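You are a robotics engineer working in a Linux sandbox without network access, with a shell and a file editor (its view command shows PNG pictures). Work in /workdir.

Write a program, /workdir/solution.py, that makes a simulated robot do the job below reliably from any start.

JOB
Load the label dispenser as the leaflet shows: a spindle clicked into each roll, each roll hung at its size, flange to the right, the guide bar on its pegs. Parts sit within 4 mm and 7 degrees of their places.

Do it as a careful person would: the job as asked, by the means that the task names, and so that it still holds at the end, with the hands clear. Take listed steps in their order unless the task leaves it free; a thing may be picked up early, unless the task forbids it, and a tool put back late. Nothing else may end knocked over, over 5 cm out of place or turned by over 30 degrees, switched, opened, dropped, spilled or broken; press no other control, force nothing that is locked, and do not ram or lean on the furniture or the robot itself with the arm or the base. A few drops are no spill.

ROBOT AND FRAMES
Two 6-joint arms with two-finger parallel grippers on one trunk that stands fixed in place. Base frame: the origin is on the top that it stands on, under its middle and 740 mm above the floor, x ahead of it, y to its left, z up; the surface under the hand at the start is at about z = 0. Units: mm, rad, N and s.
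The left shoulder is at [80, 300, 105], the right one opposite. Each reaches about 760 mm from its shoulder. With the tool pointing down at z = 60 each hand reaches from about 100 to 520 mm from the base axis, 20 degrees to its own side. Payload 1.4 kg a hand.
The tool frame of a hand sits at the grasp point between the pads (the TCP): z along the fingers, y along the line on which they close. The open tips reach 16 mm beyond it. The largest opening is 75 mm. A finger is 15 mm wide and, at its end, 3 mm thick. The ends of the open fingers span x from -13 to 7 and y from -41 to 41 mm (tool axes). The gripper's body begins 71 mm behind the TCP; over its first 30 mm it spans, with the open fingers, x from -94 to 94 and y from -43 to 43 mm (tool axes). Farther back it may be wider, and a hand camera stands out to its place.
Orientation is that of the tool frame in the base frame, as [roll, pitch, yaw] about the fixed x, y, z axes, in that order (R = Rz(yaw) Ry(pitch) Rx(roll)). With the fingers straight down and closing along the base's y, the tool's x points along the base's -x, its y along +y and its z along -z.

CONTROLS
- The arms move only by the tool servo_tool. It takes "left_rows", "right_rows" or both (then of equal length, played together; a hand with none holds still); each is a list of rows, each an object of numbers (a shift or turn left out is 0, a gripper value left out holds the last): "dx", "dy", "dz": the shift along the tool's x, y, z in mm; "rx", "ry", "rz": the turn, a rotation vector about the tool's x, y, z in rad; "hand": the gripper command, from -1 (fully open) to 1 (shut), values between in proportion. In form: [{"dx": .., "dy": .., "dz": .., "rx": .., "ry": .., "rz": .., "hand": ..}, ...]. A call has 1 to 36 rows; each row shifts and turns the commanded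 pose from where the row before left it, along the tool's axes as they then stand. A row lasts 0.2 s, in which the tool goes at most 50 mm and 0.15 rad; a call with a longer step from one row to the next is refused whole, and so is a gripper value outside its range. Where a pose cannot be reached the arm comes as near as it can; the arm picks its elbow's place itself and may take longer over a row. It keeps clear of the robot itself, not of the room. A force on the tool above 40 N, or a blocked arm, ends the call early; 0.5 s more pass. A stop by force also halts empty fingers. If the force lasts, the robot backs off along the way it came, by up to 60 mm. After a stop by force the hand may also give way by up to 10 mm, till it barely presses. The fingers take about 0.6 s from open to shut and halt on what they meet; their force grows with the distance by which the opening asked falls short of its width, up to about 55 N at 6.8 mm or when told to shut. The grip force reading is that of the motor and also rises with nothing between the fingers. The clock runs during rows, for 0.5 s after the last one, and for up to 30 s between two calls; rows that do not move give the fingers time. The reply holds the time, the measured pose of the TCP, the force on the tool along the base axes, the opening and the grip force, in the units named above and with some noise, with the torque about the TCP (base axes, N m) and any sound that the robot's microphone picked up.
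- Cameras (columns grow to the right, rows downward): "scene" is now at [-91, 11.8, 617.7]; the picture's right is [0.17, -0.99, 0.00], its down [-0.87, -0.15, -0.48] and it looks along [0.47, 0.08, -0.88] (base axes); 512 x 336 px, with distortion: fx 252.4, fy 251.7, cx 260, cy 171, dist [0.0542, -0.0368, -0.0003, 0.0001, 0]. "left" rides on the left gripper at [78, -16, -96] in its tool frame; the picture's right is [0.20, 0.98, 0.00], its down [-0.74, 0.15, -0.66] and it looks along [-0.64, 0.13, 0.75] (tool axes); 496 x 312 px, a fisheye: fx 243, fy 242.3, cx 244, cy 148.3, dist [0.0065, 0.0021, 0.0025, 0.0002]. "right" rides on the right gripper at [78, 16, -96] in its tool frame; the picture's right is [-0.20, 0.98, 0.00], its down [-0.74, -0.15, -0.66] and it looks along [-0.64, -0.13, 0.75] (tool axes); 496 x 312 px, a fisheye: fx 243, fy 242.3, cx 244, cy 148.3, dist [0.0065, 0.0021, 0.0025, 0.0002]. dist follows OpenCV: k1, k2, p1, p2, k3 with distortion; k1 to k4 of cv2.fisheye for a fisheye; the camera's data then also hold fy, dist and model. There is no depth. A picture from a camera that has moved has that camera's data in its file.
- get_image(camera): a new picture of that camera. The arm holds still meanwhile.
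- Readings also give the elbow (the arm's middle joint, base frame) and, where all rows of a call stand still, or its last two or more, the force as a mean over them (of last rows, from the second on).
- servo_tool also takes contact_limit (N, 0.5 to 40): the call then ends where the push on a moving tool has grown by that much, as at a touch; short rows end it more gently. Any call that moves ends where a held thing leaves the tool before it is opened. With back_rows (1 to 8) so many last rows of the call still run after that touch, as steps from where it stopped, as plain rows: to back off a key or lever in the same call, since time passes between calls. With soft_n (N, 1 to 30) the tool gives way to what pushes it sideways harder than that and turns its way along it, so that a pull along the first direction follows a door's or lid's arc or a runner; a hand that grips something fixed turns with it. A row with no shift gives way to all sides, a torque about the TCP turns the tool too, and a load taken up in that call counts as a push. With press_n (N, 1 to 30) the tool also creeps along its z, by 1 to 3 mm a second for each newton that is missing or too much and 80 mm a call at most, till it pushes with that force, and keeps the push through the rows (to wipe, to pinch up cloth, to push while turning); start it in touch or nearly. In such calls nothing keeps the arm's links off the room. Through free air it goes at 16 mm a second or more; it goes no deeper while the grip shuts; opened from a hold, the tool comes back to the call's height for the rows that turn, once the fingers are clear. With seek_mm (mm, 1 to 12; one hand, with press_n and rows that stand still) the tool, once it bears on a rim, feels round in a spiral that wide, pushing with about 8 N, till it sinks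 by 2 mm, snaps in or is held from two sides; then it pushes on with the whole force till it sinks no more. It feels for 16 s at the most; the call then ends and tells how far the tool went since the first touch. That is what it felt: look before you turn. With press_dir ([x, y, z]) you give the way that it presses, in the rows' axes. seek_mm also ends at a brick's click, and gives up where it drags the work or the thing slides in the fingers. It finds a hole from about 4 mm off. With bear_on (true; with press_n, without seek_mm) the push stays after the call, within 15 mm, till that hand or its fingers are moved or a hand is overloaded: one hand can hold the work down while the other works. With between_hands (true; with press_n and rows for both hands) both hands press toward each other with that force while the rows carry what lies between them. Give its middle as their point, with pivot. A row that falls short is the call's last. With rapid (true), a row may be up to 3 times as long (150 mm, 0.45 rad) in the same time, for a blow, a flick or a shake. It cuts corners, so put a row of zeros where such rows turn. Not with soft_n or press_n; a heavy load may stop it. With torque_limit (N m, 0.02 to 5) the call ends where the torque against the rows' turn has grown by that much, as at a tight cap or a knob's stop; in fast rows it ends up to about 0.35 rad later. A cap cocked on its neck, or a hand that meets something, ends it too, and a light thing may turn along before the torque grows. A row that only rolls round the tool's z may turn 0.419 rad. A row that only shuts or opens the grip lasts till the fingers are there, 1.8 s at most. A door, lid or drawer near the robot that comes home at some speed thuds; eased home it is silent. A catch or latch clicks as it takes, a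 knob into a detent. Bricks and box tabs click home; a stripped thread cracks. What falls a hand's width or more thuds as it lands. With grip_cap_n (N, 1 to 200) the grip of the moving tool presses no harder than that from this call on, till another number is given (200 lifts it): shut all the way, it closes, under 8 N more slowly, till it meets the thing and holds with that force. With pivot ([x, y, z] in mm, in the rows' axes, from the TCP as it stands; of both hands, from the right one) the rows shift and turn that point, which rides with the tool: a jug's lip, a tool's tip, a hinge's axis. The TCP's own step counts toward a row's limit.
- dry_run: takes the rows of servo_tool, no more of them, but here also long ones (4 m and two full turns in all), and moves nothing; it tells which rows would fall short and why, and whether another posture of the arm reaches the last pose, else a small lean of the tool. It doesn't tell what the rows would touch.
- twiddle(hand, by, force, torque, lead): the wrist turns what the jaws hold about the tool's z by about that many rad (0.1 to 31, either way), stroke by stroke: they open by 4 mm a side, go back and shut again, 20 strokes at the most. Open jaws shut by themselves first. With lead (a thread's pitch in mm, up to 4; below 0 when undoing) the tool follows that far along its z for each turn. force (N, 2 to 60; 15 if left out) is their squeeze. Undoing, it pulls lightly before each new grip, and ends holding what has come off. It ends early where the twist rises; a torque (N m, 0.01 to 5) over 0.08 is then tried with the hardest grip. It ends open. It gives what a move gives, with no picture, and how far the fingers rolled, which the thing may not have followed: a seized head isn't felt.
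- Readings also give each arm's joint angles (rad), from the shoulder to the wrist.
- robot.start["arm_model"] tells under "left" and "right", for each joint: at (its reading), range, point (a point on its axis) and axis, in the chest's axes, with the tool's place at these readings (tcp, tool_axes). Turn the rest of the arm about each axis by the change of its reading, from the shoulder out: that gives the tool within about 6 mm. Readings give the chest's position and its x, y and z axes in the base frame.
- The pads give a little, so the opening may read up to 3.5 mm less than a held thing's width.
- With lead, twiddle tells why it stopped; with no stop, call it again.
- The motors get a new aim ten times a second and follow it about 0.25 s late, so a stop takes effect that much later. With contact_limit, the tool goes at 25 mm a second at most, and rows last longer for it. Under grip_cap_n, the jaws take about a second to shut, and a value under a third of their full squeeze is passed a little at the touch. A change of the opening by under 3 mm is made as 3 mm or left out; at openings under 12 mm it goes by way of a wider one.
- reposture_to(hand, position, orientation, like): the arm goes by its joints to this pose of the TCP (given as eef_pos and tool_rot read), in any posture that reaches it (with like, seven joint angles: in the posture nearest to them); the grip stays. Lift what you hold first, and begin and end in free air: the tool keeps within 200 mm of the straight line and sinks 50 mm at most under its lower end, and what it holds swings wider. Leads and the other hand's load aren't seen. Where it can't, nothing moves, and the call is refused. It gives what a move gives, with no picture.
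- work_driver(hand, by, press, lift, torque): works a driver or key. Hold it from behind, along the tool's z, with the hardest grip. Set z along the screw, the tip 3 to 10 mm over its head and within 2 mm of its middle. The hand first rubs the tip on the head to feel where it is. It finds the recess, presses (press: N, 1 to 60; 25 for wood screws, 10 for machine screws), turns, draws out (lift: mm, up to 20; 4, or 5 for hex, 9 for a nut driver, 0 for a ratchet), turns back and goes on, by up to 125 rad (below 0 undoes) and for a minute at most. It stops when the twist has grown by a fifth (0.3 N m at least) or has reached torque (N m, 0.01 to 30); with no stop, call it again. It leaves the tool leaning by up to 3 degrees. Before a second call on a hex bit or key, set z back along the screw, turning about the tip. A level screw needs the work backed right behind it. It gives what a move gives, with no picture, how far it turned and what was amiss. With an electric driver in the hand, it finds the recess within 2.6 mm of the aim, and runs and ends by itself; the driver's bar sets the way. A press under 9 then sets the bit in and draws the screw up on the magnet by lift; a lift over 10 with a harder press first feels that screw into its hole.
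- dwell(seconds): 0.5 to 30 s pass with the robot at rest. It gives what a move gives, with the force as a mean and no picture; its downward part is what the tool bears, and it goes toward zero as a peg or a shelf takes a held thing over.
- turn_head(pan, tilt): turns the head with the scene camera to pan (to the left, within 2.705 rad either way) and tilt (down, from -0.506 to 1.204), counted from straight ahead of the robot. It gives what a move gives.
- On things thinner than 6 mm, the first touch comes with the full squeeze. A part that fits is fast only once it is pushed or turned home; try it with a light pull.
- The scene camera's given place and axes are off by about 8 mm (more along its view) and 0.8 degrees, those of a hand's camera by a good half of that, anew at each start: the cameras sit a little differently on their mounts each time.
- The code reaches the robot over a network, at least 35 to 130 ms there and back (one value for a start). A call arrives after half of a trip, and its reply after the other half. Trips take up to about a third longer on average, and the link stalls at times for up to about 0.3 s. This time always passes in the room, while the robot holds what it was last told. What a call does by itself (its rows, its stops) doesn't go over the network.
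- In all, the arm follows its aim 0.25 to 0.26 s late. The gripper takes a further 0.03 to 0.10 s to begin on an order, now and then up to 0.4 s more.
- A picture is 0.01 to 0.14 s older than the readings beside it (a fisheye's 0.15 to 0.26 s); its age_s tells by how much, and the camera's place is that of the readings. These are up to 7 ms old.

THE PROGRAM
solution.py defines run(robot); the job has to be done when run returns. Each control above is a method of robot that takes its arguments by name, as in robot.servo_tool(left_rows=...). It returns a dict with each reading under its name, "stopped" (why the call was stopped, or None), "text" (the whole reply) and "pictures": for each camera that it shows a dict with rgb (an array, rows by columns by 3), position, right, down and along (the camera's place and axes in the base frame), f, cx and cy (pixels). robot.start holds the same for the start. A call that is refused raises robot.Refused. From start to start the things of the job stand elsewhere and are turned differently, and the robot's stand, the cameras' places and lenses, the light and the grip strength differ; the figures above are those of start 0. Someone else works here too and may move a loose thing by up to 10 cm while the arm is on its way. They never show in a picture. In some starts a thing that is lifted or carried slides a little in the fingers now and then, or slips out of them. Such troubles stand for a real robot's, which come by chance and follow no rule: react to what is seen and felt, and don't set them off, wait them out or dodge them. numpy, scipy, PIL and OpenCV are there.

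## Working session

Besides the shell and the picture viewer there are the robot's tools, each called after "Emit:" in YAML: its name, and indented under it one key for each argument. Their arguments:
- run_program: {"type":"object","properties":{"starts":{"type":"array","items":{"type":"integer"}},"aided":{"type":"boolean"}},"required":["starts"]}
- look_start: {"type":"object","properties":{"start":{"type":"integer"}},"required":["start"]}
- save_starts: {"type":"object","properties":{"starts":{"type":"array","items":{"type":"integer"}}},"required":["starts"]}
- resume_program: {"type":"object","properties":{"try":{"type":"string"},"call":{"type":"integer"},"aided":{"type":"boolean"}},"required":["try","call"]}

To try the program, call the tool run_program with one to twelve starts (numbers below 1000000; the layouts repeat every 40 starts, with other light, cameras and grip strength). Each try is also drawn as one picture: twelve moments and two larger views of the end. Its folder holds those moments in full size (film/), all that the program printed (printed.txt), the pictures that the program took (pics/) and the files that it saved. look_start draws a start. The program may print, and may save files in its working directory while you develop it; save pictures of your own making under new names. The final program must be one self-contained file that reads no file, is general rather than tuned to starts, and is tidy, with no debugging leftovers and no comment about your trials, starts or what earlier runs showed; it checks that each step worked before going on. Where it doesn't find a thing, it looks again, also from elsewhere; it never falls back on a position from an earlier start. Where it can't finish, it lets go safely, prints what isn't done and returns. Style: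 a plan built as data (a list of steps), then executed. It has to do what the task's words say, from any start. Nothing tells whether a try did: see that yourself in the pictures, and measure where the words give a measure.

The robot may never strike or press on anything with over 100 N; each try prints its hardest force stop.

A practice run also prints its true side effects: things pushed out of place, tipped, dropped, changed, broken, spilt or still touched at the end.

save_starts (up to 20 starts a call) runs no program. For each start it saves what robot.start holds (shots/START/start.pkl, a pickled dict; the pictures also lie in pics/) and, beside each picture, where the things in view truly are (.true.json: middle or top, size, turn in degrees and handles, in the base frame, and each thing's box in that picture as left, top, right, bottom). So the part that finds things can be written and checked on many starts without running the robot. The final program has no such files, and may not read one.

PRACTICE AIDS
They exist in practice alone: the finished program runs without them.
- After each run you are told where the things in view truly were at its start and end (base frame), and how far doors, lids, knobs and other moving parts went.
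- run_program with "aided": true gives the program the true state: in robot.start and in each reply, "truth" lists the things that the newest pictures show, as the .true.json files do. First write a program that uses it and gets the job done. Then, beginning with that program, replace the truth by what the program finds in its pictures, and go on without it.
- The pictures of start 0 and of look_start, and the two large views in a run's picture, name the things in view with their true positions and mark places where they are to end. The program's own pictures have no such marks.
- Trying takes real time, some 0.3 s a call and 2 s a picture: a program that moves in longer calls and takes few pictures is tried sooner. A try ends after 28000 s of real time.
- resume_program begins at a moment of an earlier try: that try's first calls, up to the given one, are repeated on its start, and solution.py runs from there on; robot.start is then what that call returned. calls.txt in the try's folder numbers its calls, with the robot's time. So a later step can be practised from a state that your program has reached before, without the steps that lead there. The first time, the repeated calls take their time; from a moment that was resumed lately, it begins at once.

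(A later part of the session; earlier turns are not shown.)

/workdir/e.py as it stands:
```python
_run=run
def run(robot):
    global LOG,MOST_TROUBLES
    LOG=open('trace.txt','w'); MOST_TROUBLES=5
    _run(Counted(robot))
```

```bash
cd /workdir; wc -l src/*.py dev.py e.py; cat src/a_geom.py src/b_vision.py src/c_things.py
```

```text
   195 src/a_geom.py
   204 src/b_vision.py
    99 src/c_things.py
    99 src/d_arm.py
   186 src/e_motion.py
   124 src/f_find.py
   333 src/g_cell.py
   118 src/h_calib.py
   172 src/i_grips.py
   231 src/j_skills.py
   212 src/k_steps.py
    98 dev.py
     5 e.py
  2076 total
import copy
import itertools
from collections import namedtuple
from contextlib import suppress
from functools import lru_cache

import cv2
import numpy as np
from scipy import ndimage
from scipy.linalg import block_diag
from scipy.optimize import least_squares
from scipy.spatial import ConvexHull
from scipy.spatial.transform import Rotation


class Trouble(Exception):
    """A step did not go as meant; the text says what was seen or felt."""


# ---------------------------------------------------------------- poses (mm, rad, 4 x 4 matrices)

DEG = np.pi / 180
EX, EY, EZ = np.eye(3)


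def unit(v):
    v = np.asarray(v, float)
    return v / np.maximum(np.linalg.norm(v, axis=-1, keepdims=True), 1e-9)


def norm(v):
    return float(np.linalg.norm(v))


def pose(R=None, p=(0, 0, 0)):
    T = np.eye(4)
    if R is not None:
        T[:3, :3] = R
    T[:3, 3] = p
    return T


def shift(x=0.0, y=0.0, z=0.0):
    return pose(None, (x, y, z))


def turn(vector):
    return pose(cv2.Rodrigues(np.asarray(vector, float))[0])


def turn_of(T):
    return Rotation.from_matrix(T[:3, :3]).as_rotvec()


def inv(T):
    return pose(T[:3, :3].T, -T[:3, :3].T @ T[:3, 3])


def apply(T, points):
    return np.asarray(points, float) @ T[:3, :3].T + T[:3, 3]


def nudge(T, d):
    """T shifted by d[:3] and turned by d[3:] about its own origin, both along the outer axes."""
    return pose(turn(d[3:])[:3, :3] @ T[:3, :3], T[:3, 3] + d[:3])


def gap(A, B):
    """The nudge that takes B to A."""
    return np.r_[A[:3, 3] - B[:3, 3], turn_of(A @ inv(B))]


def apart(A, B):
    return norm(A[:3, 3] - B[:3, 3])


def frame(p, z, y=EY):
    """The pose at p with this z axis, its y axis as near to y as can be."""
    z = unit(z)
    x = np.cross(y, z)
    x = unit(x if norm(x) > 1e-6 else np.cross(np.roll(z, 1) + 0.1, z))
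    return pose(np.column_stack([x, np.cross(z, x), z]), p)


def heading(angle, tilt=np.pi / 2):
    """The direction that leans from straight up by tilt, toward this angle about z."""
    return np.array([np.cos(angle) * np.sin(tilt), np.sin(angle) * np.sin(tilt), np.cos(tilt)])


def angle_between(a, b):
    return float(np.arccos(np.clip(unit(a) @ unit(b), -1, 1)))


def around(n):
    return np.arange(n) * 2 * np.pi / n


# ---------------------------------------------------------------- solids and shapes

class Solid:
    """A convex body of one colour."""

    def __init__(self, corners, colour=None, planes=None):
        self.corners, self.colour = np.asarray(corners, float), colour
        self.planes = np.unique(ConvexHull(corners).equations.round(4), axis=0) if planes is None else planes

    def moved(self, T):
        normals = self.planes[:, :3] @ T[:3, :3].T
        return Solid(apply(T, self.corners), self.colour, np.c_[normals, self.planes[:, 3] - normals @ T[:3, 3]])

    def distance(self, points):
        return (self.planes[:, :3] @ points.T + self.planes[:, 3:]).max(0)

    def entry(self, eye, rays, grow=0.0):
        """At which multiple of each ray from the eye the solid, grown a little, begins; inf for a miss."""
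        start = self.planes[:, :3] @ eye + self.planes[:, 3] - grow
        rate = self.planes[:, :3] @ rays.T
        t = -start[:, None] / np.where(np.abs(rate) < 1e-9, 1e-9, rate)
        near, far = np.where(rate < 0, t, 0).max(0), np.where(rate >= 0, t, np.inf).min(0)
        return np.where(near < far, near, np.inf)

    def skin(self, step):
        """Points all over the surface, about a step apart; the corners are among them."""
        points = [self.corners]
        for a, b, c in self.corners[ConvexHull(self.corners).simplices]:
            n = int(2 * max(norm(a - b), norm(b - c), norm(c - a)) / step) + 1
            i, j = np.nonzero(np.add.outer(np.arange(n + 1), np.arange(n + 1)) <= n)
            points.append(a + np.outer(i, b - a) / n + np.outer(j, c - a) / n)
        points = np.vstack(points)
        faces = (np.abs(points @ self.planes[:, :3].T + self.planes[:, 3]) < 0.05).sum(1)
        points = points[np.argsort(-faces, kind="stable")]
        first = np.unique(np.floor(points / step), axis=0, return_index=True)[1]
        return np.vstack([self.corners, points[first]])


def box(xs, ys, zs, colour=None):
    return Solid(list(itertools.product(xs, ys, zs)), colour)


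def line(a, b, step=3.0):
    """Points along an edge, each followed by the edge's direction."""
    a, b = np.array(a, float), np.array(b, float)
    n = max(1, int(round(norm(b - a) / step)))
    return np.c_[a + (b - a) * ((np.arange(n) + 0.5) / n)[:, None], np.tile(unit(b - a), (n, 1))]


def chain(corners, step=3.0):
    return np.vstack([line(a, b, step) for a, b in zip(corners, corners[1:])])


def rectangle(xs, ys, z, step=4.0):
    return chain([(xs[i], ys[j], z) for i, j in ((0, 0), (1, 0), (1, 1), (0, 1), (0, 0))], step)


def circle(x, y, z, radius, n=None):
    a = around(n or int(12 + 1.5 * radius))
    c, s, o = np.cos(a), np.sin(a), np.zeros(len(a))
    return np.c_[np.c_[c, s, o] * radius + (x, y, z), -s, c, o]


class Drum(Solid):
    """A round solid along z, with the radius r0 at z0 and r1 at z1."""

    def __init__(self, r0, z0, r1, z1, colour=None, x=0.0, y=0.0):
        self.wall = x, y, r0, z0, r1, z1
        self.rims = np.vstack([circle(x, y, z0, r0), circle(x, y, z1, r1)])
        n = 24 if r0 > 15 else 16
        super().__init__(np.vstack([circle(x, y, z0, r0, n), circle(x, y, z1, r1, n)])[:, :3], colour)

    def flanks(self, eye):
        """The two lines along which the wall turns away from the eye."""
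        x, y, r0, z0, r1, z1 = self.wall
        e = eye - (x, y, z0)
        cosine = (r0 + (r1 - r0) * e[2] / (z1 - z0)) / max(np.hypot(e[0], e[1]), 1e-6)
        ways = [heading(np.arctan2(e[1], e[0]) + side * np.arccos(cosine)) for side in (-1, 1) if abs(cosine) < 0.97]
        return [line(r0 * way + (x, y, z0), r1 * way + (x, y, z1), 2.0) for way in ways]


class Shape:
    """A kind of thing: its solids, the edges that show on it, and thin marks that only have a colour."""

    def __init__(self, solids, edges=(), marks=()):
        self.solids, self.marks = list(solids), list(marks)
        self.drums = [s for s in self.solids if isinstance(s, Drum)]
        self.edges = np.vstack(list(edges) + [d.rims for d in self.drums])
        self.corners = np.vstack([s.corners for s in self.solids])
        self.colour, self.colours = self.solids[0].colour, {s.colour for s in self.solids}
        self.radius = np.linalg.norm(self.edges[:, :3], axis=1).mean()

    def outline(self, eye):
        """The edge points that are seen from the eye, with their directions."""
        points = np.vstack([self.edges] + [f for d in self.drums for f in d.flanks(eye)])
        return points[np.min([s.entry(eye, points[:, :3] - eye, -0.2) for s in self.solids], axis=0) > 1]


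# ---------------------------------------------------------------- pictures

WOOD = np.array([0.39, 0.60, 0.0])      # the desk's log red/green, log green/blue and log light

# How much a pixel speaks for a colour (1 or more: fully; -1 or less: against), from its two tints and its light.
COLOURS = {
    "desk": lambda a, b, light: np.minimum((a - 0.23) / 0.05, (b - 0.27) / 0.06),
    "orange": lambda a, b, light: np.minimum((a - np.minimum(0.52, 0.25 + 0.42 * b)) / 0.06, (b - a / 3) / 0.08),
    "red": lambda a, b, light: np.minimum((a - np.maximum(1.5 * b, 0) - 0.12) / 0.15, (0.4 - b) / 0.12),
    "blue": lambda a, b, light: (-0.22 - a - b) / 0.15,
    "grey": lambda a, b, light: (0.3 - np.abs(a + b - 0.05)) / 0.12,
    "white": lambda a, b, light: np.minimum((0.3 - np.abs(a + b - 0.1)) / 0.12, (light + 0.35) / 0.4),
    "black": lambda a, b, light: np.minimum((0.4 - np.abs(a + b - 0.12)) / 0.15, (-0.15 - light) / 0.3),
    "pine": lambda a, b, light: np.maximum(np.minimum(np.minimum(0.27 - a, b - 0.19), 0.13 - a + 0.4 * b) / 0.04,
                                           np.minimum(np.maximum(a - b + 0.02, 0.27 - b) / 0.08, 0)),
    "card": lambda a, b, light: (a - 0.13) / 0.08,
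    "hole": lambda a, b, light: (0.1 - light) / 0.3,
}


def sample(image, uv, outside=0):
    shape = uv.shape[:-1]
    uv = uv.reshape(-1, 2).astype(np.float32)
    uv = np.vstack([uv, np.zeros((512 - len(uv) % 512, 2), np.float32)]).reshape(-1, 512, 2)
    got = cv2.remap(image, uv, None, cv2.INTER_LINEAR, borderValue=outside)
    return got.reshape((-1,) + image.shape[2:])[:int(np.prod(shape))].reshape(shape + image.shape[2:])


def camera_pose(picture):
    axes = np.column_stack([picture["right"], picture["down"], picture["along"]])
    return pose(Rotation.from_matrix(axes).as_matrix(), picture["position"])


def tones_of(picture):
    """Each pixel's two tints and its light."""
    log = np.log(cv2.GaussianBlur(np.asarray(picture["rgb"], np.float32), (0, 0), 0.6) + 8)
    return np.dstack([log[..., 0] - log[..., 1], log[..., 1] - log[..., 2], log[..., 1]])


def wood_tones(picture):
    """A sample of the tones of the desk's wood in a picture: they tell the camera's colour cast."""
    tones = tones_of(picture)[::6, ::6]
    return tones[(np.abs(tones[..., :2] - WOOD[:2]) < (0.15, 0.25)).all(-1)]


class View:
    """One picture with its lens. T is the camera's pose; depth holds how far each pixel sees unhindered."""

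    def __init__(self, picture, T, wood):
        self.T = T
        self.f = np.array([picture["f"], picture.get("fy", picture["f"])])
        self.c = np.array([picture["cx"], picture["cy"]])
        self.k = np.array(picture["dist"], float)
        self.fisheye = picture["model"] == "fisheye"
        self.rgb = cv2.GaussianBlur(np.asarray(picture["rgb"], np.float32), (0, 0), 0.6)
        self.size = np.array(self.rgb.shape[1::-1])
        self.rays = self.rays_of(np.moveaxis(np.indices(self.size), 0, -1).transpose(1, 0, 2))
        self.depth = np.pad(1e4 * (self.rays[2:-2, 2:-2, 2] > np.cos(59 * DEG)), 2).astype(np.float32)
        self.tones = np.moveaxis(tones_of(picture) - wood + WOOD, -1, 0)
        self.maps = {}

    def like(self, colour):
        if colour not in self.maps:
            self.maps[colour] = np.clip(COLOURS[colour](*self.tones), -1, 1).astype(np.float32)
        return self.maps[colour]

    def bend(self, t):
        k, t2 = self.k, t * t
        return 1 + t2 * (k[0] + t2 * (k[1] + (t2 * (k[2] + t2 * k[3]) if self.fisheye else 0)))

    def rays_of(self, uv):
        """The directions of these pixels, in the camera's frame."""
        d = (np.asarray(uv, float) - self.c) / self.f
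        t = r = np.maximum(np.linalg.norm(d, axis=-1), 1e-9)
        for _ in range(4):
            t = r / self.bend(t)
        t = t if self.fisheye else np.arctan(t)
        return np.concatenate([d * (np.sin(t) / r)[..., None], np.cos(t)[..., None]], -1)

    def pixels(self, points):
        X = apply(inv(self.T), points)
        r = np.maximum(np.hypot(X[..., 0], X[..., 1]), 1e-9)
        t = np.arctan2(r, X[..., 2])
        t = t if self.fisheye else np.tan(np.minimum(t, 1.0))
        return X[..., :2] * (t * self.bend(t) / r)[..., None] * self.f + self.c

    def shows(self, points):
        return sample(self.depth, self.pixels(points)) > np.linalg.norm(points - self.T[:3, 3], axis=-1)

    def window(self, points, border):
        uv = self.pixels(points)
        return (np.clip(uv.min(0) - border, 0, self.size).astype(int),
                np.clip(uv.max(0) + border + 1, 0, self.size).astype(int))

    def behind(self, solids, grow):
        """This view, with nothing seen behind these solids, grown by so many mm."""
        view = copy.copy(self)
        view.depth = depth = self.depth.copy()
        for solid in solids:
            c = solid.corners
            (u0, v0), (u1, v1) = self.window((c[:, None] + c[::3]).reshape(-1, 3) / 2, 6 + 2 * grow)
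            rays = self.rays[v0:v1:2, u0:u1:2]
            if rays.size:
                found = solid.moved(inv(self.T)).entry(np.zeros(3), rays.reshape(-1, 3), grow)
                found = np.where(found > 0, found, np.inf).reshape(rays.shape[:2]).repeat(2, 0).repeat(2, 1)
                depth[v0:v1, u0:u1] = np.minimum(depth[v0:v1, u0:u1], found[:v1 - v0, :u1 - u0])
        return view


def match(view, shape, T, reach, level=True):
    """Slides the shape's coloured picture at T by up to reach (mm) to where it suits best.

    Gives the area that speaks for it there, less that of its colour close around it; the share of its unhidden area
    that this is; and the pose: at the same height if level, else at the same distance from the camera."""
    eye, distance = view.T[:3, 3], apart(T, view.T)
    scale = view.f[0] / distance
    rim = int(2 + 5 * scale)
    lo, hi = view.window(apply(T, shape.corners), rim + 1)
    stride = int(np.sqrt(np.prod(hi - lo) / 2500)) + 1
    rays = view.rays[lo[1]:hi[1]:stride, lo[0]:hi[0]:stride]
    if not rays.size:
        return 0.0, 0.0, T
    local, bodies = inv(T) @ view.T, shape.solids + shape.marks
    hits = np.array([b.entry(local[:3, 3], rays.reshape(-1, 3) @ local[:3, :3].T) for b in bodies])
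    inside = np.isfinite(hits.min(0)).reshape(rays.shape[:2])
    colours = np.array([b.colour for b in bodies])[hits.argmin(0)].reshape(inside.shape)
    n = int(reach * scale) + 1
    wide = np.arange(lo[1] - n, hi[1] + n), np.arange(lo[0] - n, hi[0] + n)
    wide = np.ix_(np.clip(wide[0], 0, view.size[1] - 1), np.clip(wide[1], 0, view.size[0] - 1))
    free = (view.depth[wide] > distance - 12).astype(np.float32)

    def covered(image, mask):
        stamp = np.zeros((hi - lo)[::-1], np.float32)
        stamp[::stride, ::stride] = mask * (stride / scale) ** 2
        return cv2.matchTemplate(image, stamp, cv2.TM_CCORR)

    outside = ndimage.distance_transform_edt(~inside) * stride
    score = sum(covered(view.like(colour)[wide] * free, inside & (colours == colour)) for colour in set(colours[inside]))
    score = score - covered(np.maximum(view.like(shape.colour)[wide], 0) * (view.depth[wide] > 5e3),
                            (outside > 1.5) & (outside <= rim))
    whole, steps = inside.sum() * (stride / scale) ** 2 + 1e-6, np.arange(-n, n + 1)
    v, u = np.unravel_index(np.argmax(score - 0.03 * whole * np.hypot(steps, steps[:, None]) / n), score.shape)
    ray = view.T[:3, :3] @ view.rays_of(view.pixels(T[:3, 3]) + (u - n, v - n))
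    length = (T[2, 3] - eye[2]) / ray[2] if level and ray[2] < -0.2 else distance
    share = score[v, u] / max(covered(free, inside)[v, u], 0.4 * whole)
    return float(score[v, u]), float(share), pose(T[:3, :3], eye + ray * length)


def edge_peaks(view, uv, normal, reach):
    """Offsets along the normals, and strengths from 0 to 1, of the colour steps near these pixels."""
    steps = np.arange(-reach - 1.5, reach + 1.6, 0.5)
    spots = uv[:, None] + steps[:, None] * normal[:, None]
    along = normal[:, None, ::-1] * (1, -1)
    colours = sum(sample(view.rgb, spots + k * along) for k in (-1, 0, 1)) / 3
    change, hue = colours[:, 4:] - colours[:, :-4], unit(colours[:, 2:-2] + 8)
    g = np.sqrt(9 * (change ** 2).sum(2) - 8 * (change * hue).sum(2) ** 2)   # a shadow leaves the hue as it is
    left, mid, right = g[:, :-2], g[:, 1:-1], g[:, 2:]
    peak = (mid > left) & (mid >= right)
    offsets = steps[3:-3] + 0.25 * (left - right) / np.minimum(left + right - 2 * mid, -1e-6) * peak
    contrast = mid / (colours.mean(axis=(1, 2))[:, None] + 25)
    return offsets, np.clip((contrast - 0.07) / 0.3, 0, 1) * peak * np.sqrt(mid / (g.max(1, keepdims=True) + 1e-6))


EDGE_DOUBT = 0.25       # by how many mm a thing may look larger or smaller than it is
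Fit = namedtuple("Fit", "T support seen information")


def fit(view, shape, T, spread, blurs=(3, 2, 1.4, 1, 0.8, 0.7)):
    """Lays the shape's edges on the picture's, from T on. spread (6 x 6) says how far the pose may be from T."""
    prior, start, swell = block_diag(np.linalg.inv(spread), (shape.radius / EDGE_DOUBT) ** 2), T, 0.0
    for blur in blurs:
        edges = shape.outline(apply(inv(T), view.T[:3, 3]))
        shown = view.shows(apply(T, edges[:, :3]))
        if shown.sum() < 12:
            return Fit(start, 0.0, 0.0, np.zeros((6, 6)))
        points, ways = edges[shown, :3] * (1 + swell), edges[shown, 3:]
        uv = view.pixels(apply(T, points))
        normal = unit((view.pixels(apply(T, points + 0.5 * ways)) - uv)[:, ::-1] * (1, -1))
        offsets, strength = edge_peaks(view, uv, normal, np.ceil(2.5 * blur))
        J = np.stack([((view.pixels(apply(nudge(T, d[:6]), points * (1 + d[6]))) - uv) * normal).sum(1) / d.max()
                      for d in np.diag([0.1] * 3 + [0.001] * 4)], 1)
        step = np.zeros(7)
        for _ in range(6):
            weights = strength * np.exp(-0.5 * ((offsets - (J @ step)[:, None]) / blur) ** 2)
            total = weights.sum(1)
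            trust = total / (total + 0.15)
            weighted = J.T * trust / (2 * blur) ** 2
            aim = (weights * offsets).sum(1) / (total + 1e-9)
            step = np.linalg.solve(weighted @ J + prior, weighted @ aim - prior @ np.r_[gap(T, start), swell])
        T, swell = nudge(T, step[:6]), swell + step[6]
    H = weighted @ J
    return Fit(T, float(trust.mean()), float(shown.mean()), H[:6, :6] - np.outer(H[6, :6], H[6, :6]) / (H + prior)[6, 6])


def spread(mm, degrees, axes=np.eye(4), place=None):
    """A pose's uncertainty: so many mm along, and degrees about, the axes of a frame.

    With the pose's place given, those axes run through the frame's origin, else through the pose's own."""
    effect = np.kron(np.eye(2), axes[:3, :3])
    if place is not None:
        effect[:3, 3:] = np.cross(axes[:3, :3].T, place - axes[:3, 3]).T
    return effect @ np.diag(np.r_[np.ones(3) * mm, np.ones(3) * degrees * DEG] ** 2) @ effect.T


# ---------------------------------------------------------------- the things of the job

SIZES = {"white": "M", "black": "L", "blue": "XL"}
ROLL_RADIUS, ROLL_HALF, BAR_HALF, PLATE = 28.0, 10.0, 6.0, 10.5
SEATED = 2.0            # how far a clicked spindle's middle lies from its roll's, toward the flange
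SLOT_PITCH, SLOT_HEIGHT, PEG = 72.0, 51.5, np.array([108.0, -40.0, 14.6])
HOLE_PITCH, BLOCK_HEIGHT = 80.0, 18.0


def spindle_solids(z=0.0):
    """Upper stub, flange, lower stub, barrel and the barrel's chamfer."""
    return [Drum(r0, z0 + z, r1, z1 + z, "orange") for r0, z0, r1, z1 in (
        (5.8, 11, 5.8, 25.5), (20, 8.2, 20, 11), (5.8, -25.5, 5.8, -10), (11.8, -7.6, 11.8, 8.2), (9, -10, 11.8, -7.6))]


def roll_shape(colour, spindle=()):
    rings = [circle(0, 0, z, r) for z in (-ROLL_HALF, ROLL_HALF) for r in (14, 12)]
    core = Drum(14, -ROLL_HALF - 0.1, 14, ROLL_HALF + 0.1, "card")
    return Shape([Drum(ROLL_RADIUS, -ROLL_HALF, ROLL_RADIUS, ROLL_HALF, colour), *spindle[:3]], rings, [core])


def block_shape(half, hole):
    xs, ys, places = (-115, 115), (-half, half), (-HOLE_PITCH, 0, HOLE_PITCH)
    return Shape([box(xs, ys, (0, BLOCK_HEIGHT), "pine")],
                 [rectangle(xs, ys, z, 6) for z in (0, BLOCK_HEIGHT)] + [circle(x, 0, BLOCK_HEIGHT, hole) for x in places],
                 [Drum(hole, 1, hole, BLOCK_HEIGHT + 0.1, "hole", x) for x in places])


def bar_shape():
    xs, ys, zs = (-118, 118), (-7, 7), (-BAR_HALF, BAR_HALF)
    return Shape([box(xs, ys, zs, "red")],
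                 [rectangle(xs, ys, z) for z in zs] + [circle(x, 0, z, 3.2) for x in (-PEG[0], PEG[0]) for z in zs]
                 + [line((x, y, zs[0]), (x, y, zs[1])) for x in xs for y in ys])


def dispenser_shape():
    """Origin under the middle slot; x runs from M to XL, y from the labels to the back."""
    plate, label = ((-125, 125), (-70, 45)), (-70, -50.6)
    half = [(28, PLATE), (16, 63), (9.2, 63), (6.4, 57.5), (6.4, 45.6)]       # of a wall: from its foot into its notch
    profile = half + [(-y, z) for y, z in half[::-1]]
    solids, marks = [box(*plate, (0, PLATE), "grey")], []
    edges = [rectangle(*plate, z, 6) for z in (0, PLATE)]
    for slot, colour in zip((-SLOT_PITCH, 0, SLOT_PITCH), SIZES):
        edges.append(rectangle((slot - 20, slot + 20), label, PLATE))
        marks.append(box((slot - 20, slot + 20), label, (1, PLATE + 0.1), colour))
        for side in (-1, 1):
            xs = slot + side * 13.5, slot + side * 18.5
            edges += [chain([(x, y, z) for y, z in profile], 4) for x in xs]
            edges += [line((xs[0], y, z), (xs[1], y, z), 5) for y, z in profile[1:-1]]
            solids += [Solid([(x, s * y, z) for x in xs for y, z in half + [(6.4, PLATE)]], "grey") for s in (-1, 1)]
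            solids.append(box(xs, (-8, 8), (PLATE, half[-1][1]), "grey"))
    for x in (-PEG[0], PEG[0]):
        solids += [Drum(7.5, PLATE, 7.5, PEG[2], "grey", x, PEG[1]), Drum(2.8, PEG[2], 2.8, 33, "grey", x, PEG[1])]
    return Shape(solids, edges, marks)


SPINDLE = Shape(spindle_solids())
ROLLS = {colour: roll_shape(colour) for colour in SIZES}
TOPPED = {colour: roll_shape(colour, spindle_solids(SEATED + 1)) for colour in SIZES}      # the spindle stands loose
LOADED = {colour: roll_shape(colour, spindle_solids(SEATED)) for colour in SIZES}
LOADING_BLOCK, SPINDLE_BLOCK = block_shape(33, 10), block_shape(22, 7)
BAR, DISPENSER = bar_shape(), dispenser_shape()
CONE, DISH = Shape([Drum(17.5, -21, 14, 21, "white")]), Shape([Drum(29, -5.5, 29, 5.5, "grey")])


class Thing:
    """T is its pose, None while that is unknown; near tells whether a hand's camera has confirmed it."""

    def __init__(self, name, shape, T=None):
        self.name, self.shape, self.T, self.near, self.sought = name, shape, T, False, False
        self.failures, self.viewed = 0, []      # troubles with it; postures from which it was inspected
        self.letdowns = []                      # poses at which it was taken to be, but was not found

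    def solids(self):
        return [solid.moved(self.T) for solid in self.shape.solids]

    def guises(self):
        """The shapes in which it may turn up: a spindle that has not clicked may drop into a roll, or out of it."""
        pair = ROLLS.get(self.shape.colour), TOPPED.get(self.shape.colour)
        return pair if self.shape in pair else (self.shape,)

    def lost(self, how):
        self.letdowns.append(self.T)
        self.near, self.sought = False, not self.near
        return Trouble(f"the {self.name} {how}")


def aligned(shape, T, like):
    """Of the poses in which the shape looks as at T, the one nearest to like."""
    if shape in (BAR, LOADING_BLOCK, SPINDLE_BLOCK):
        return T if T[:3, 0] @ like[:3, 0] > 0 else T @ turn(np.pi * EZ)
    flipped = shape in ROLLS.values() and T[:3, 2] @ like[:3, 2] < -0.2
    return frame(T[:3, 3], -T[:3, 2] if flipped else T[:3, 2], like[:3, 1]) if shape.drums == shape.solids else T


def differs(A, B, mm, degrees):
    return apart(A, B) > mm or norm(turn_of(inv(A) @ B)) > degrees * DEG
```

```bash
cd /workdir; cat src/d_arm.py src/e_motion.py src/f_find.py
```

```text
# ---------------------------------------------------------------- an arm: joints and body

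LIMITS = np.array([[-2.58, 3.01], [-1.535, 2.059], [0.5, 3.054], [-1.535, 1.535], [0.035, 3.106], [-2.059, 2.059]])
UPPER_ARM, FOREARM, WRIST, TOOL = 264.0, (245.0, 60.0), 74.0, (166.3, 44.0)
BASES = {"left": np.array([60.0, 300.0, 105.0]), "right": np.array([60.0, -300.0, 105.0])}
MIRROR = {"left": -1, "right": 1}
TOOL_ON_ROLL = shift(TOOL[0], 0, -TOOL[1]) @ turn(np.pi / 2 * EY)
OPEN = 75.0


def links(side, q):
    """The frames of base, upper arm, forearm, wrist and tool."""
    s = MIRROR[side]
    base = pose(None, BASES[side]) @ turn(s * q[0] * EZ)
    upper = base @ shift(20) @ turn(q[1] * EY)
    fore = upper @ shift(0, 0, UPPER_ARM) @ turn((q[2] - np.pi / 2) * EY)
    wrist = fore @ shift(FOREARM[0], 0, FOREARM[1]) @ turn(q[3] * EY) @ shift(WRIST)
    tool = wrist @ turn(s * (np.pi / 2 - q[4]) * EZ) @ turn(s * q[5] * EX) @ TOOL_ON_ROLL
    return np.array([base, upper, fore, wrist, tool])


def joints(side, T):
    """The joint angles for a tool pose, or for many at once; nan where it is too far."""
    s, R = MIRROR[side], T[..., :3, :3]
    w = T[..., :3, 3] - TOOL[1] * R[..., 0] - TOOL[0] * R[..., 2] - BASES[side]
    yaw = np.arctan2(w[..., 1], w[..., 0])
    c, n = np.cos(yaw)[..., None], np.sin(yaw)[..., None]
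    ahead, across = c * R[..., 0, :] + n * R[..., 1, :], c * R[..., 1, :] - n * R[..., 0, :]
    pitch = np.arctan2(-R[..., 2, 2], ahead[..., 2])
    u, v = np.hypot(w[..., 0], w[..., 1]) - 20 - WRIST * np.cos(pitch), w[..., 2] + WRIST * np.sin(pitch)
    a, b, d = UPPER_ARM, np.hypot(*FOREARM), np.hypot(u, v)
    with np.errstate(invalid="ignore"):
        shoulder = np.arctan2(u, v) - np.arccos((a * a + d * d - b * b) / (2 * a * d))
        elbow = np.pi - np.arccos((a * a + b * b - d * d) / (2 * a * b)) + np.arctan2(FOREARM[1], FOREARM[0])
    wrist = (pitch - shoulder - elbow + 1.5 * np.pi) % (2 * np.pi) - np.pi
    return np.stack([s * yaw, shoulder, elbow, wrist, np.pi / 2 - s * np.arcsin(np.clip(across[..., 2], -1, 1)),
                     s * np.arctan2(across[..., 0], across[..., 1])], -1)


class Limb:
    """A solid that moves with one of an arm's frames, with points on its skin and the room that it needs."""

    def __init__(self, link, solid, step, room):
        self.link, self.solid, self.room, self.points = link, solid, room, solid.skin(step)
        self.centre = (solid.corners.min(0) + solid.corners.max(0)) / 2
        self.radius = np.linalg.norm(solid.corners - self.centre, axis=1).max()


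def finger(side):
    """One finger's three pieces, with its pad at y = 0. A section: z, the far edge's x, pad's set-back, back."""
    sections = (16, -5, 0, 3), (-8, -22, 0, 8), (-35, -47, 1, 20), (-50, -80, 2, 28), (-71, -80, 2, 31)
    return [Limb(4, Solid([(x, side * y, z) for z, far, *ys in part for x in (far, 7) for y in ys]), step, room)
            for part, step, room in ((sections[:2], 2.5, 0), (sections[1:3], 4, 1), (sections[2:], 7, 3))]


FINGERS = {side: finger(side) for side in (-1, 1)}
HANDS = {side: [Limb(4, box((-94, 8), (-43, 43), (-102, -60)), 9, 4),
                Limb(4, box((8, 66), (-20, 20), (-112, -92)), 9, 4),
                Limb(4, box((62, 96), (16 * s - 16, 16 * s + 16), (-114, -80)), 7, 4),
                Limb(4, Drum(30, -195, 30, -102, x=-44), 14, 5)] for side, s in MIRROR.items()}
ARM = [Limb(0, Drum(52, -105, 52, 35), 30, 8), Limb(1, box((-36, 36), (-46, 46), (25, 300)), 25, 8),
       Limb(2, box((-35, 60), (-46, 46), (-35, 92)), 25, 8), Limb(2, box((40, 275), (-36, 36), (28, 92)), 22, 8),
       Limb(3, box((-74, 32), (-34, 34), (-30, 78)), 16, 6)]


def hand_limbs(side, T, width, load=()):
    """The limbs of a hand at the tool pose T, each with its frame; load holds limbs with frames in the tool's."""
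    return ([(limb, T) for limb in HANDS[side]] + [(limb, T @ at) for limb, at in load]
            + [(limb, T @ shift(0, s * width / 2)) for s in (-1, 1) for limb in FINGERS[s]])


def solids_of(limbs):
    return [limb.solid.moved(T) for limb, T in limbs]


class Room:
    """Solids that limbs have to keep clear of."""

    def __init__(self, solids):
        self.solids = list(solids)
        self.planes = np.vstack([s.planes for s in self.solids])
        self.starts = np.cumsum([0] + [len(s.planes) for s in self.solids[:-1]])

    def clearance(self, limbs, most=20.0, least=0.0):
        """The narrowest gap, up to most; the search ends once it is under least."""
        centres = np.array([T[:3, :3] @ limb.centre + T[:3, 3] for limb, T in limbs])
        bounds = np.maximum.reduceat(centres @ self.planes[:, :3].T + self.planes[:, 3], self.starts, axis=1)
        bounds -= np.array([limb.radius + limb.room for limb, _ in limbs])[:, None]
        near, placed = np.argwhere(bounds < most), {}
        for i, j in near[np.argsort(bounds[tuple(near.T)])]:
            if bounds[i, j] >= most or most < least:
                break
            limb, T = limbs[i]
            if i not in placed:
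                placed[i] = apply(T, limb.points)
            most = min(most, self.solids[j].distance(placed[i]).min() - limb.room)
        return most


# ---------------------------------------------------------------- moving an arm

HOME = np.array([0, -0.55, 1.75, 0.1, np.pi / 2, 0])
FRICTION = np.array([0.27, 0.55, 0.6, 0.5, 0.42, 0.42]) * DEG     # how far a joint trails its aim
EFFORT = np.array([1, 1, 1, 0.6, 0.5, 0.4])                    # how much each joint's way counts
ROW_KEYS = ("dx", "dy", "dz", "rx", "ry", "rz")


class Grip:
    """A way to hold a thing: its pose in the tool's frame, its width there, and how much this way is disliked."""

    def __init__(self, T, width, cost=0.0):
        self.T, self.width, self.cost = T, width, cost
        self.opening, self.release = min(OPEN, width + 16), width + 7


class Arm:
    """One arm: what it reads, what it was told, how it errs and what it holds."""

    def __init__(self, robot, side):
        self.robot, self.side = robot, side
        self.read(robot.start)
        self.first, self.aim, self.friction, self.sag = self.q, self.q, FRICTION, np.zeros(6)
        self.offsets, self.footing = np.zeros(6), np.eye(4)     # how the joints and the base differ from the readings
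        self.mount = inv(self.T) @ camera_pose(robot.start["pictures"][side])
        self.load = self.grip = None            # the thing held, and how

    def read(self, reply):
        R = Rotation.from_euler("xyz", reply[self.side + "_tool_rot"]).as_matrix()
        self.q = joints(self.side, pose(R, reply[self.side + "_eef_pos"]))
        self.width, self.force = reply[self.side + "_width"], np.array(reply[self.side + "_force"])
        self.readings = [list(reply[f"{self.side}_{name}"]) for name in ("eef_pos", "tool_rot", "joint angles")]

    def frames(self, q):
        return self.footing @ links(self.side, q + self.offsets)

    @property
    def T(self):
        return self.frames(self.q)[4]

    def solve(self, T):
        return joints(self.side, inv(self.footing) @ T) - self.offsets

    def leeway(self, q):
        """How far the joint nearest to its limit is from it."""
        room = np.minimum(q - LIMITS[:, 0] + np.minimum(self.offsets, 0), LIMITS[:, 1] - q - np.maximum(self.offsets, 0))
        return np.nan_to_num(room.min(-1), nan=-1.0)

    def burden(self):
        return carried(self.load.shape, self.grip.T) if self.load else ()

    def solids(self, q=None, width=None):
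        frames = self.frames(self.q if q is None else q)
        return solids_of(hand_limbs(self.side, frames[4], self.width if width is None else width)
                         + [(limb, frames[limb.link]) for limb in ARM])

    def clearance(self, q, room, width, load=(), most=20.0, least=0.0):
        """The narrowest gap between this arm at q and the room or its own base and upper arm."""
        frames = self.frames(q)
        hand = hand_limbs(self.side, frames[4], width, load)
        most = room.clearance(hand + [(limb, frames[limb.link]) for limb in ARM[1:]], most, least)
        if most >= least and norm((frames[4][:3, 3] - BASES[self.side])[:2]) < 260:
            most = Room(solids_of([(limb, frames[limb.link]) for limb in ARM[:2]])).clearance(hand, most, least)
        return most

    def rows(self, aim, pace):
        """Rows from the present aim straight through joint space, pace mm each, eased at both ends."""
        A, B = links(self.side, self.aim)[4], links(self.side, aim)[4]
        length = max(apart(A, B), 330 * norm(turn_of(inv(A) @ B)), 480 * np.abs(aim - self.aim).max())
        for n in itertools.count(int(length / pace) + 1):
            speeds = np.minimum(np.minimum(np.arange(1, n + 1), np.arange(n, 0, -1)), 2)
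            poses = [A] + [links(self.side, self.aim + (aim - self.aim) * f)[4] for f in speeds.cumsum() / speeds.sum()]
            steps = np.array([gap(inv(P) @ Q, np.eye(4)) for P, Q in zip(poses, poses[1:])])
            if (np.linalg.norm(steps.reshape(-1, 2, 3), axis=2) < (pace, 0.145)).all():
                self.aim = aim
                return [dict(zip(ROW_KEYS, step)) for step in steps.tolist()]

    def send(self, rows, **options):
        """Plays the rows; gives why they were stopped, if they were."""
        for first in range(0, len(rows), 36):
            reply = self.robot.servo_tool(**{self.side + "_rows": rows[first:first + 36]}, **options)
            self.read(reply)
            self.heard = reply["text"]
            if reply["stopped"]:
                self.aim = self.q
                return reply["stopped"]

    def move(self, postures, pace=45.0):
        """Through these postures, each aimed at so far beyond as the joints will trail; learns how far they did."""
        rows, at, lag = [], self.q, self.aim - self.q - self.sag
        for q in postures:
            step, way = np.abs(q - at), np.sign(q - at)
            most = self.friction + (0.8 * DEG if step.max() < 0.1 else 0)
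            lag = np.where(step > 0.05 * DEG, way * np.clip(way * lag, 0.8 * self.friction, most), lag)
            rows += self.rows(q + lag + self.sag, pace)
            at = q
        stopped = self.send(rows + [{}])
        if stopped:
            raise Trouble(f"the {self.side} arm was stopped: {stopped}")
        surprise = np.clip(self.aim - self.q - self.sag - way * self.friction, -0.4 * DEG, 0.4 * DEG) * (step > 2 * DEG)
        self.sag, self.friction = self.sag + 0.15 * surprise, self.friction + 0.06 * way * surprise

    def straight(self, T):
        """Postures along the straight line from here to the tool pose T."""
        step = gap(T, self.T)
        n = int(max(norm(step[:3]) / 35, norm(step[3:]) / 0.2)) + 1
        postures = [self.solve(nudge(self.T, step * (k + 1) / n)) for k in range(n)]
        if self.leeway(np.array(postures)).min() < -0.02:
            raise Trouble(f"the {self.side} arm does not reach")
        return postures

    def glide(self, T, within=None, pace=14.0):
        """Straight to T; corrects until the readings are within so many mm across, and thrice that in height."""
        for _ in range(9):
            self.move(self.straight(T), pace)
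            miss = gap(T, self.T)
            trace(*(['      glide', miss * [1, 1, 1, 57, 57, 57]] if _ > 3 else ['cone']))
            if within is None or norm(miss * (1, 1, 1 / 3, 40, 40, 40)) < within:
                break
        return norm(miss[:3])

    def open_to(self, width):
        for _ in range(3):
            if abs(self.width - width) < 2 or not self.send([{"hand": float(np.clip(1 - 2 * width / OPEN, -1, 1))}, {}]):
                break

    def press(self, force):
        """Pushes straight down for a moment."""
        self.send([{}] * 10, press_n=force, press_dir=(-self.T[2, :3]).tolist())
        self.aim = self.q

    def reset_aim(self):
        """After a press or a stop the motors' aim is not known: in free air, sets it to where the arm stands."""
        aim, (position, orientation, like) = self.q, self.readings
        self.read(self.robot.reposture_to(hand=self.side, position=position, orientation=orientation, like=like))
        self.aim = aim

    def holds(self, grip):
        return grip.width - 5 < self.width < grip.width + 3


@lru_cache(maxsize=None)
def limbs_of(shape):
    return [Limb(4, solid, 4, 0) for solid in shape.solids]


def carried(shape, grip):
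    return [(limb, grip) for limb in limbs_of(shape)]


def route(arm, goal, room, margin):
    """Postures from here to the goal that keep the margin, or near both ends as much as these do; or None."""
    width, load, ends = max(arm.width, 0), arm.burden(), (arm.q, goal)
    gaps = [arm.clearance(q, room, width, load, margin, -99) - 1.5 for q in ends]

    def free(a, b):
        n = int(np.abs(a - b).max() / 0.03) + 2
        for f in sorted(range(1, n + 1), key=lambda k: -(k & -k)):
            q = a + (b - a) * f / n
            need = min(margin, *(g + 70 * np.abs(q - end).max() for g, end in zip(gaps, ends)))
            if arm.clearance(q, room, width, load, need + 0.1, need) < need:
                return False
        return True

    if free(*ends):
        return [goal]
    chance = np.random.default_rng(0)
    vias = [arm.solve(shift(0, 0, up) @ arm.frames(q)[4] @ shift(0, 0, -back))
            for q in (*ends, (arm.q + goal) / 2) for up in (0, 40, 90, 160) for back in (0, 50)]
    vias += [chance.dirichlet((1, 1, 1)) @ np.array([*ends, HOME]) + chance.normal(0, 0.25, 6) for _ in range(70)]
    vias = [q for q in vias + [HOME] if arm.leeway(q) > 0.03]

    def length(postures):
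        return np.linalg.norm(np.diff([arm.q, *postures, goal], axis=0) * EFFORT, axis=1).sum()

    first, last = [], []
    for q in sorted(vias, key=lambda via: length([via])):
        begins, finishes = free(arm.q, q), free(q, goal)
        if begins and finishes:
            return [q, goal]
        first, last = first + [q] * begins, last + [q] * finishes
    for a, b in sorted(itertools.product(first, last), key=length)[:200]:
        if free(a, b):
            return [a, b, goal]


# ---------------------------------------------------------------- finding things in a picture

CELL = 4.0
GROUND = np.moveaxis(np.mgrid[-60:760:CELL, -700:760:CELL, 0:1][..., 0], 0, -1)
LEAFLET_LEAN, LEAFLET_HEIGHT = 0.5, 275.0
POST = Drum(50, 0, 40, 560)
STAND = [box((-250, 56), (-56, 56), (0, 32)), box((18, 102), (196, 404), (0, 8)), box((18, 102), (-404, -196), (0, 8))]
DESK = box((-900, 1200), (-1200, 1200), (-100, 0))
Sighting = namedtuple("Sighting", "score T seen")


def fences(view):
    """Solids for what bounds the desk: the leaning leaflets, the back wall and the wall on the left."""
    wood = ndimage.binary_opening((sample(view.like("desk"), view.pixels(GROUND)) > 0) & view.shows(GROUND))
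    parts = ndimage.label(wood)[0]
    wood = (np.bincount(parts.ravel()) > 1500)[parts] & wood
    xs, ys = GROUND[:, 0, 0], GROUND[0, :, 1]
    foot = ndimage.grey_closing(np.maximum((wood * xs[:, None]).max(0), 400), int(110 / CELL))
    wall = np.percentile((wood * ys).max(1)[(xs > 220) & (xs < 600)], 70)
    solids = [box((foot.max() + 5, 1200), (-900, 900), (0, 900)), box((-400, 900), (wall, wall + 300), (0, 900))]
    for k in range(0, len(ys) - 6, 6):
        x = foot[k:k + 7].min()
        if x < foot.max() - 40 and ys[k] < wall - 30:
            solids.append(Solid([(x + d, y, z) for y in ys[[k, k + 6]] for d, z in (
                (0, 0), (LEAFLET_LEAN * LEAFLET_HEIGHT, LEAFLET_HEIGHT), (300, LEAFLET_HEIGHT), (300, 0))]))
    return solids


def spots(view, colour, size, count):
    """Places over the desk where the colour stands out in a patch of about this size."""
    level = GROUND + (0, 0, BLOCK_HEIGHT + 4)
    like = np.maximum(sample(view.like(colour), view.pixels(level)), 0) * view.shows(level) * (level[..., 0] < 600)
    like = ndimage.gaussian_filter(like, size / CELL / 4) - ndimage.gaussian_filter(like, size / CELL / 2)
    peaks = (like == ndimage.maximum_filter(like, int(size / CELL))) & (like > 0.04)
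    return level[peaks][np.argsort(-like[peaks])][:count]


def resting(shape, place, R, level=0.0):
    """The pose at this place in which the shape, turned by R, touches the level."""
    return pose(R, (place[0], place[1], level - (shape.corners @ R[2]).min()))


def leans(*tilts):
    """Turns that lean z by so many degrees, in so many directions."""
    return [frame((0, 0, 0), heading(a, tilt * DEG))[:3, :3] for tilt, n in tilts for a in around(n)]


def yaws(n, part=1.0):
    return [turn(a * part * EZ)[:3, :3] for a in around(n)]


FLAT = spread((12, 12, 1.2), (0.4, 0.4, 8))
LOOSE = spread((8, 8, 5), 10)


def pin_down(view, shape, T, allowed, level=True, known=False):
    """The shape fitted from T on, with a score from 0 to 1. For a thing already known its colour counts less."""
    blurs = (3, 2, 1.4, 1, 0.8, 0.7) if apart(T, view.T) < 400 else (1.5, 1, 0.8, 0.7)
    found = fit(view, shape, T, allowed, blurs)
    share = max(match(view, shape, found.T, 0, level)[1], 0)
    return Sighting(float(np.sqrt((share + 0.3 * known * (1 - share)) * found.support)), found.T, found.seen)


RESTS = {SPINDLE: [(67, 14.7), (0, 28), (0, 30)], BAR: [(0, 6), (0, PEG[2] + 6)],
         **{shape: [(0, 10), (0, 28), (90, 28)] for shape in ROLLS.values()},
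         **{shape: [(0, 28), (90, SLOT_HEIGHT), (90, 28)] for shape in (*TOPPED.values(), *LOADED.values())}}     # tilt in degrees, height


def steadied(view, shape, sighting, known):
    """The sighting, held to a known way of resting if that suits the picture as well."""
    eye, place, axis = view.T[:3, 3], sighting.T[:3, 3], sighting.T[:3, 2]
    for tilt, height in sorted(RESTS.get(shape, ()), key=lambda rest: abs(rest[1] - place[2])):
        if abs(angle_between(axis, EZ) / DEG - tilt) < 17 and abs(place[2] - height) < 8:
            way = np.arctan2(axis[1], axis[0])
            T = frame(place + (place - eye) * (height - place[2]) / (place[2] - eye[2]), heading(way, tilt * DEG),
                      sighting.T[:3, 1])
            held = pin_down(view, shape, T, spread((6, 6, 1), (15 / shape.radius, 15 / shape.radius, 8)), known=known)
            if held.score > sighting.score - 0.06:
                return held
    return sighting


Kind = namedtuple("Kind", "colour size turns allowed least")
KINDS = {
    DISPENSER: Kind("grey", 130, yaws(36), FLAT, 0.42),
    LOADING_BLOCK: Kind("pine", 110, yaws(24, 0.5), FLAT, 0.2),
    SPINDLE_BLOCK: Kind("pine", 110, yaws(24, 0.5), FLAT, 0.2),
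    BAR: Kind("red", 120, yaws(36, 0.5), spread((12, 12, 3), (1, 1, 8)), 0.35),
    CONE: Kind("white", 36, yaws(1), FLAT, 0.55),
    DISH: Kind("grey", 56, yaws(1), FLAT, 0.6),
    SPINDLE: Kind("orange", 36, leans((0, 1), (67, 16), (135, 8)), LOOSE, 0.4),
    **{shape: Kind(colour, 56, leans((0, 1), (20, 6), (36, 10), (62, 10), (90, 12)), LOOSE, 0.45)
       for colour, shape in ROLLS.items()},
    **{shape: Kind(colour, 56, leans((0, 1)), LOOSE, 0.45) for colour, shape in TOPPED.items()},
    **{shape: Kind(colour, 56, leans((0, 1), (35, 10), (90, 16), (145, 10)), LOOSE, 0.45)
       for colour, shape in LOADED.items()},
}


def find_at(view, shape, place, reach, others):
    """The shape near this place, in whichever way it rests on the desk or on the others (a Room)."""
    kind, guesses = KINDS[shape], []
    for R in kind.turns:
        start = resting(shape, place, R)
        guesses.append(match(view, shape, start, reach))
        if kind.allowed is not FLAT and R[2, 2] > 0.99:
            guesses.append(match(view, shape, shift(0, 0, 2.5 if shape is SPINDLE else BLOCK_HEIGHT) @ start, reach))
    sightings = [Sighting(0.0, start, 0.0)]
    for _, share, T in sorted(guesses, key=lambda guess: -guess[0]):
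        if share > 0.1 and len(sightings) < 5 and credible(shape, T, others):
            sightings.append(pin_down(view, shape, match(view, shape, T, 4)[2], kind.allowed))
    return max((s._replace(score=s.score * min(1, s.seen / 0.6)) for s in sightings), key=lambda s: s.score)


def credible(shape, T, others):
    """Whether the shape at T lies neither deep in one of the others nor in the air."""
    if KINDS[shape].allowed is FLAT:
        return min(s.distance(np.array([[*T[:2, 3], 4]]))[0] for s in others.solids) > 0
    standing = T[2, 2] > 0.97 and "orange" in shape.colours
    limbs = limbs_of(shape)
    room = others.clearance([(limb, T) for limb in (limbs[:2] if standing else limbs)], 25, -99)
    return room > -7 and (room < 8 + 14 * standing or apply(T, shape.corners)[:, 2].min() < 1)
```

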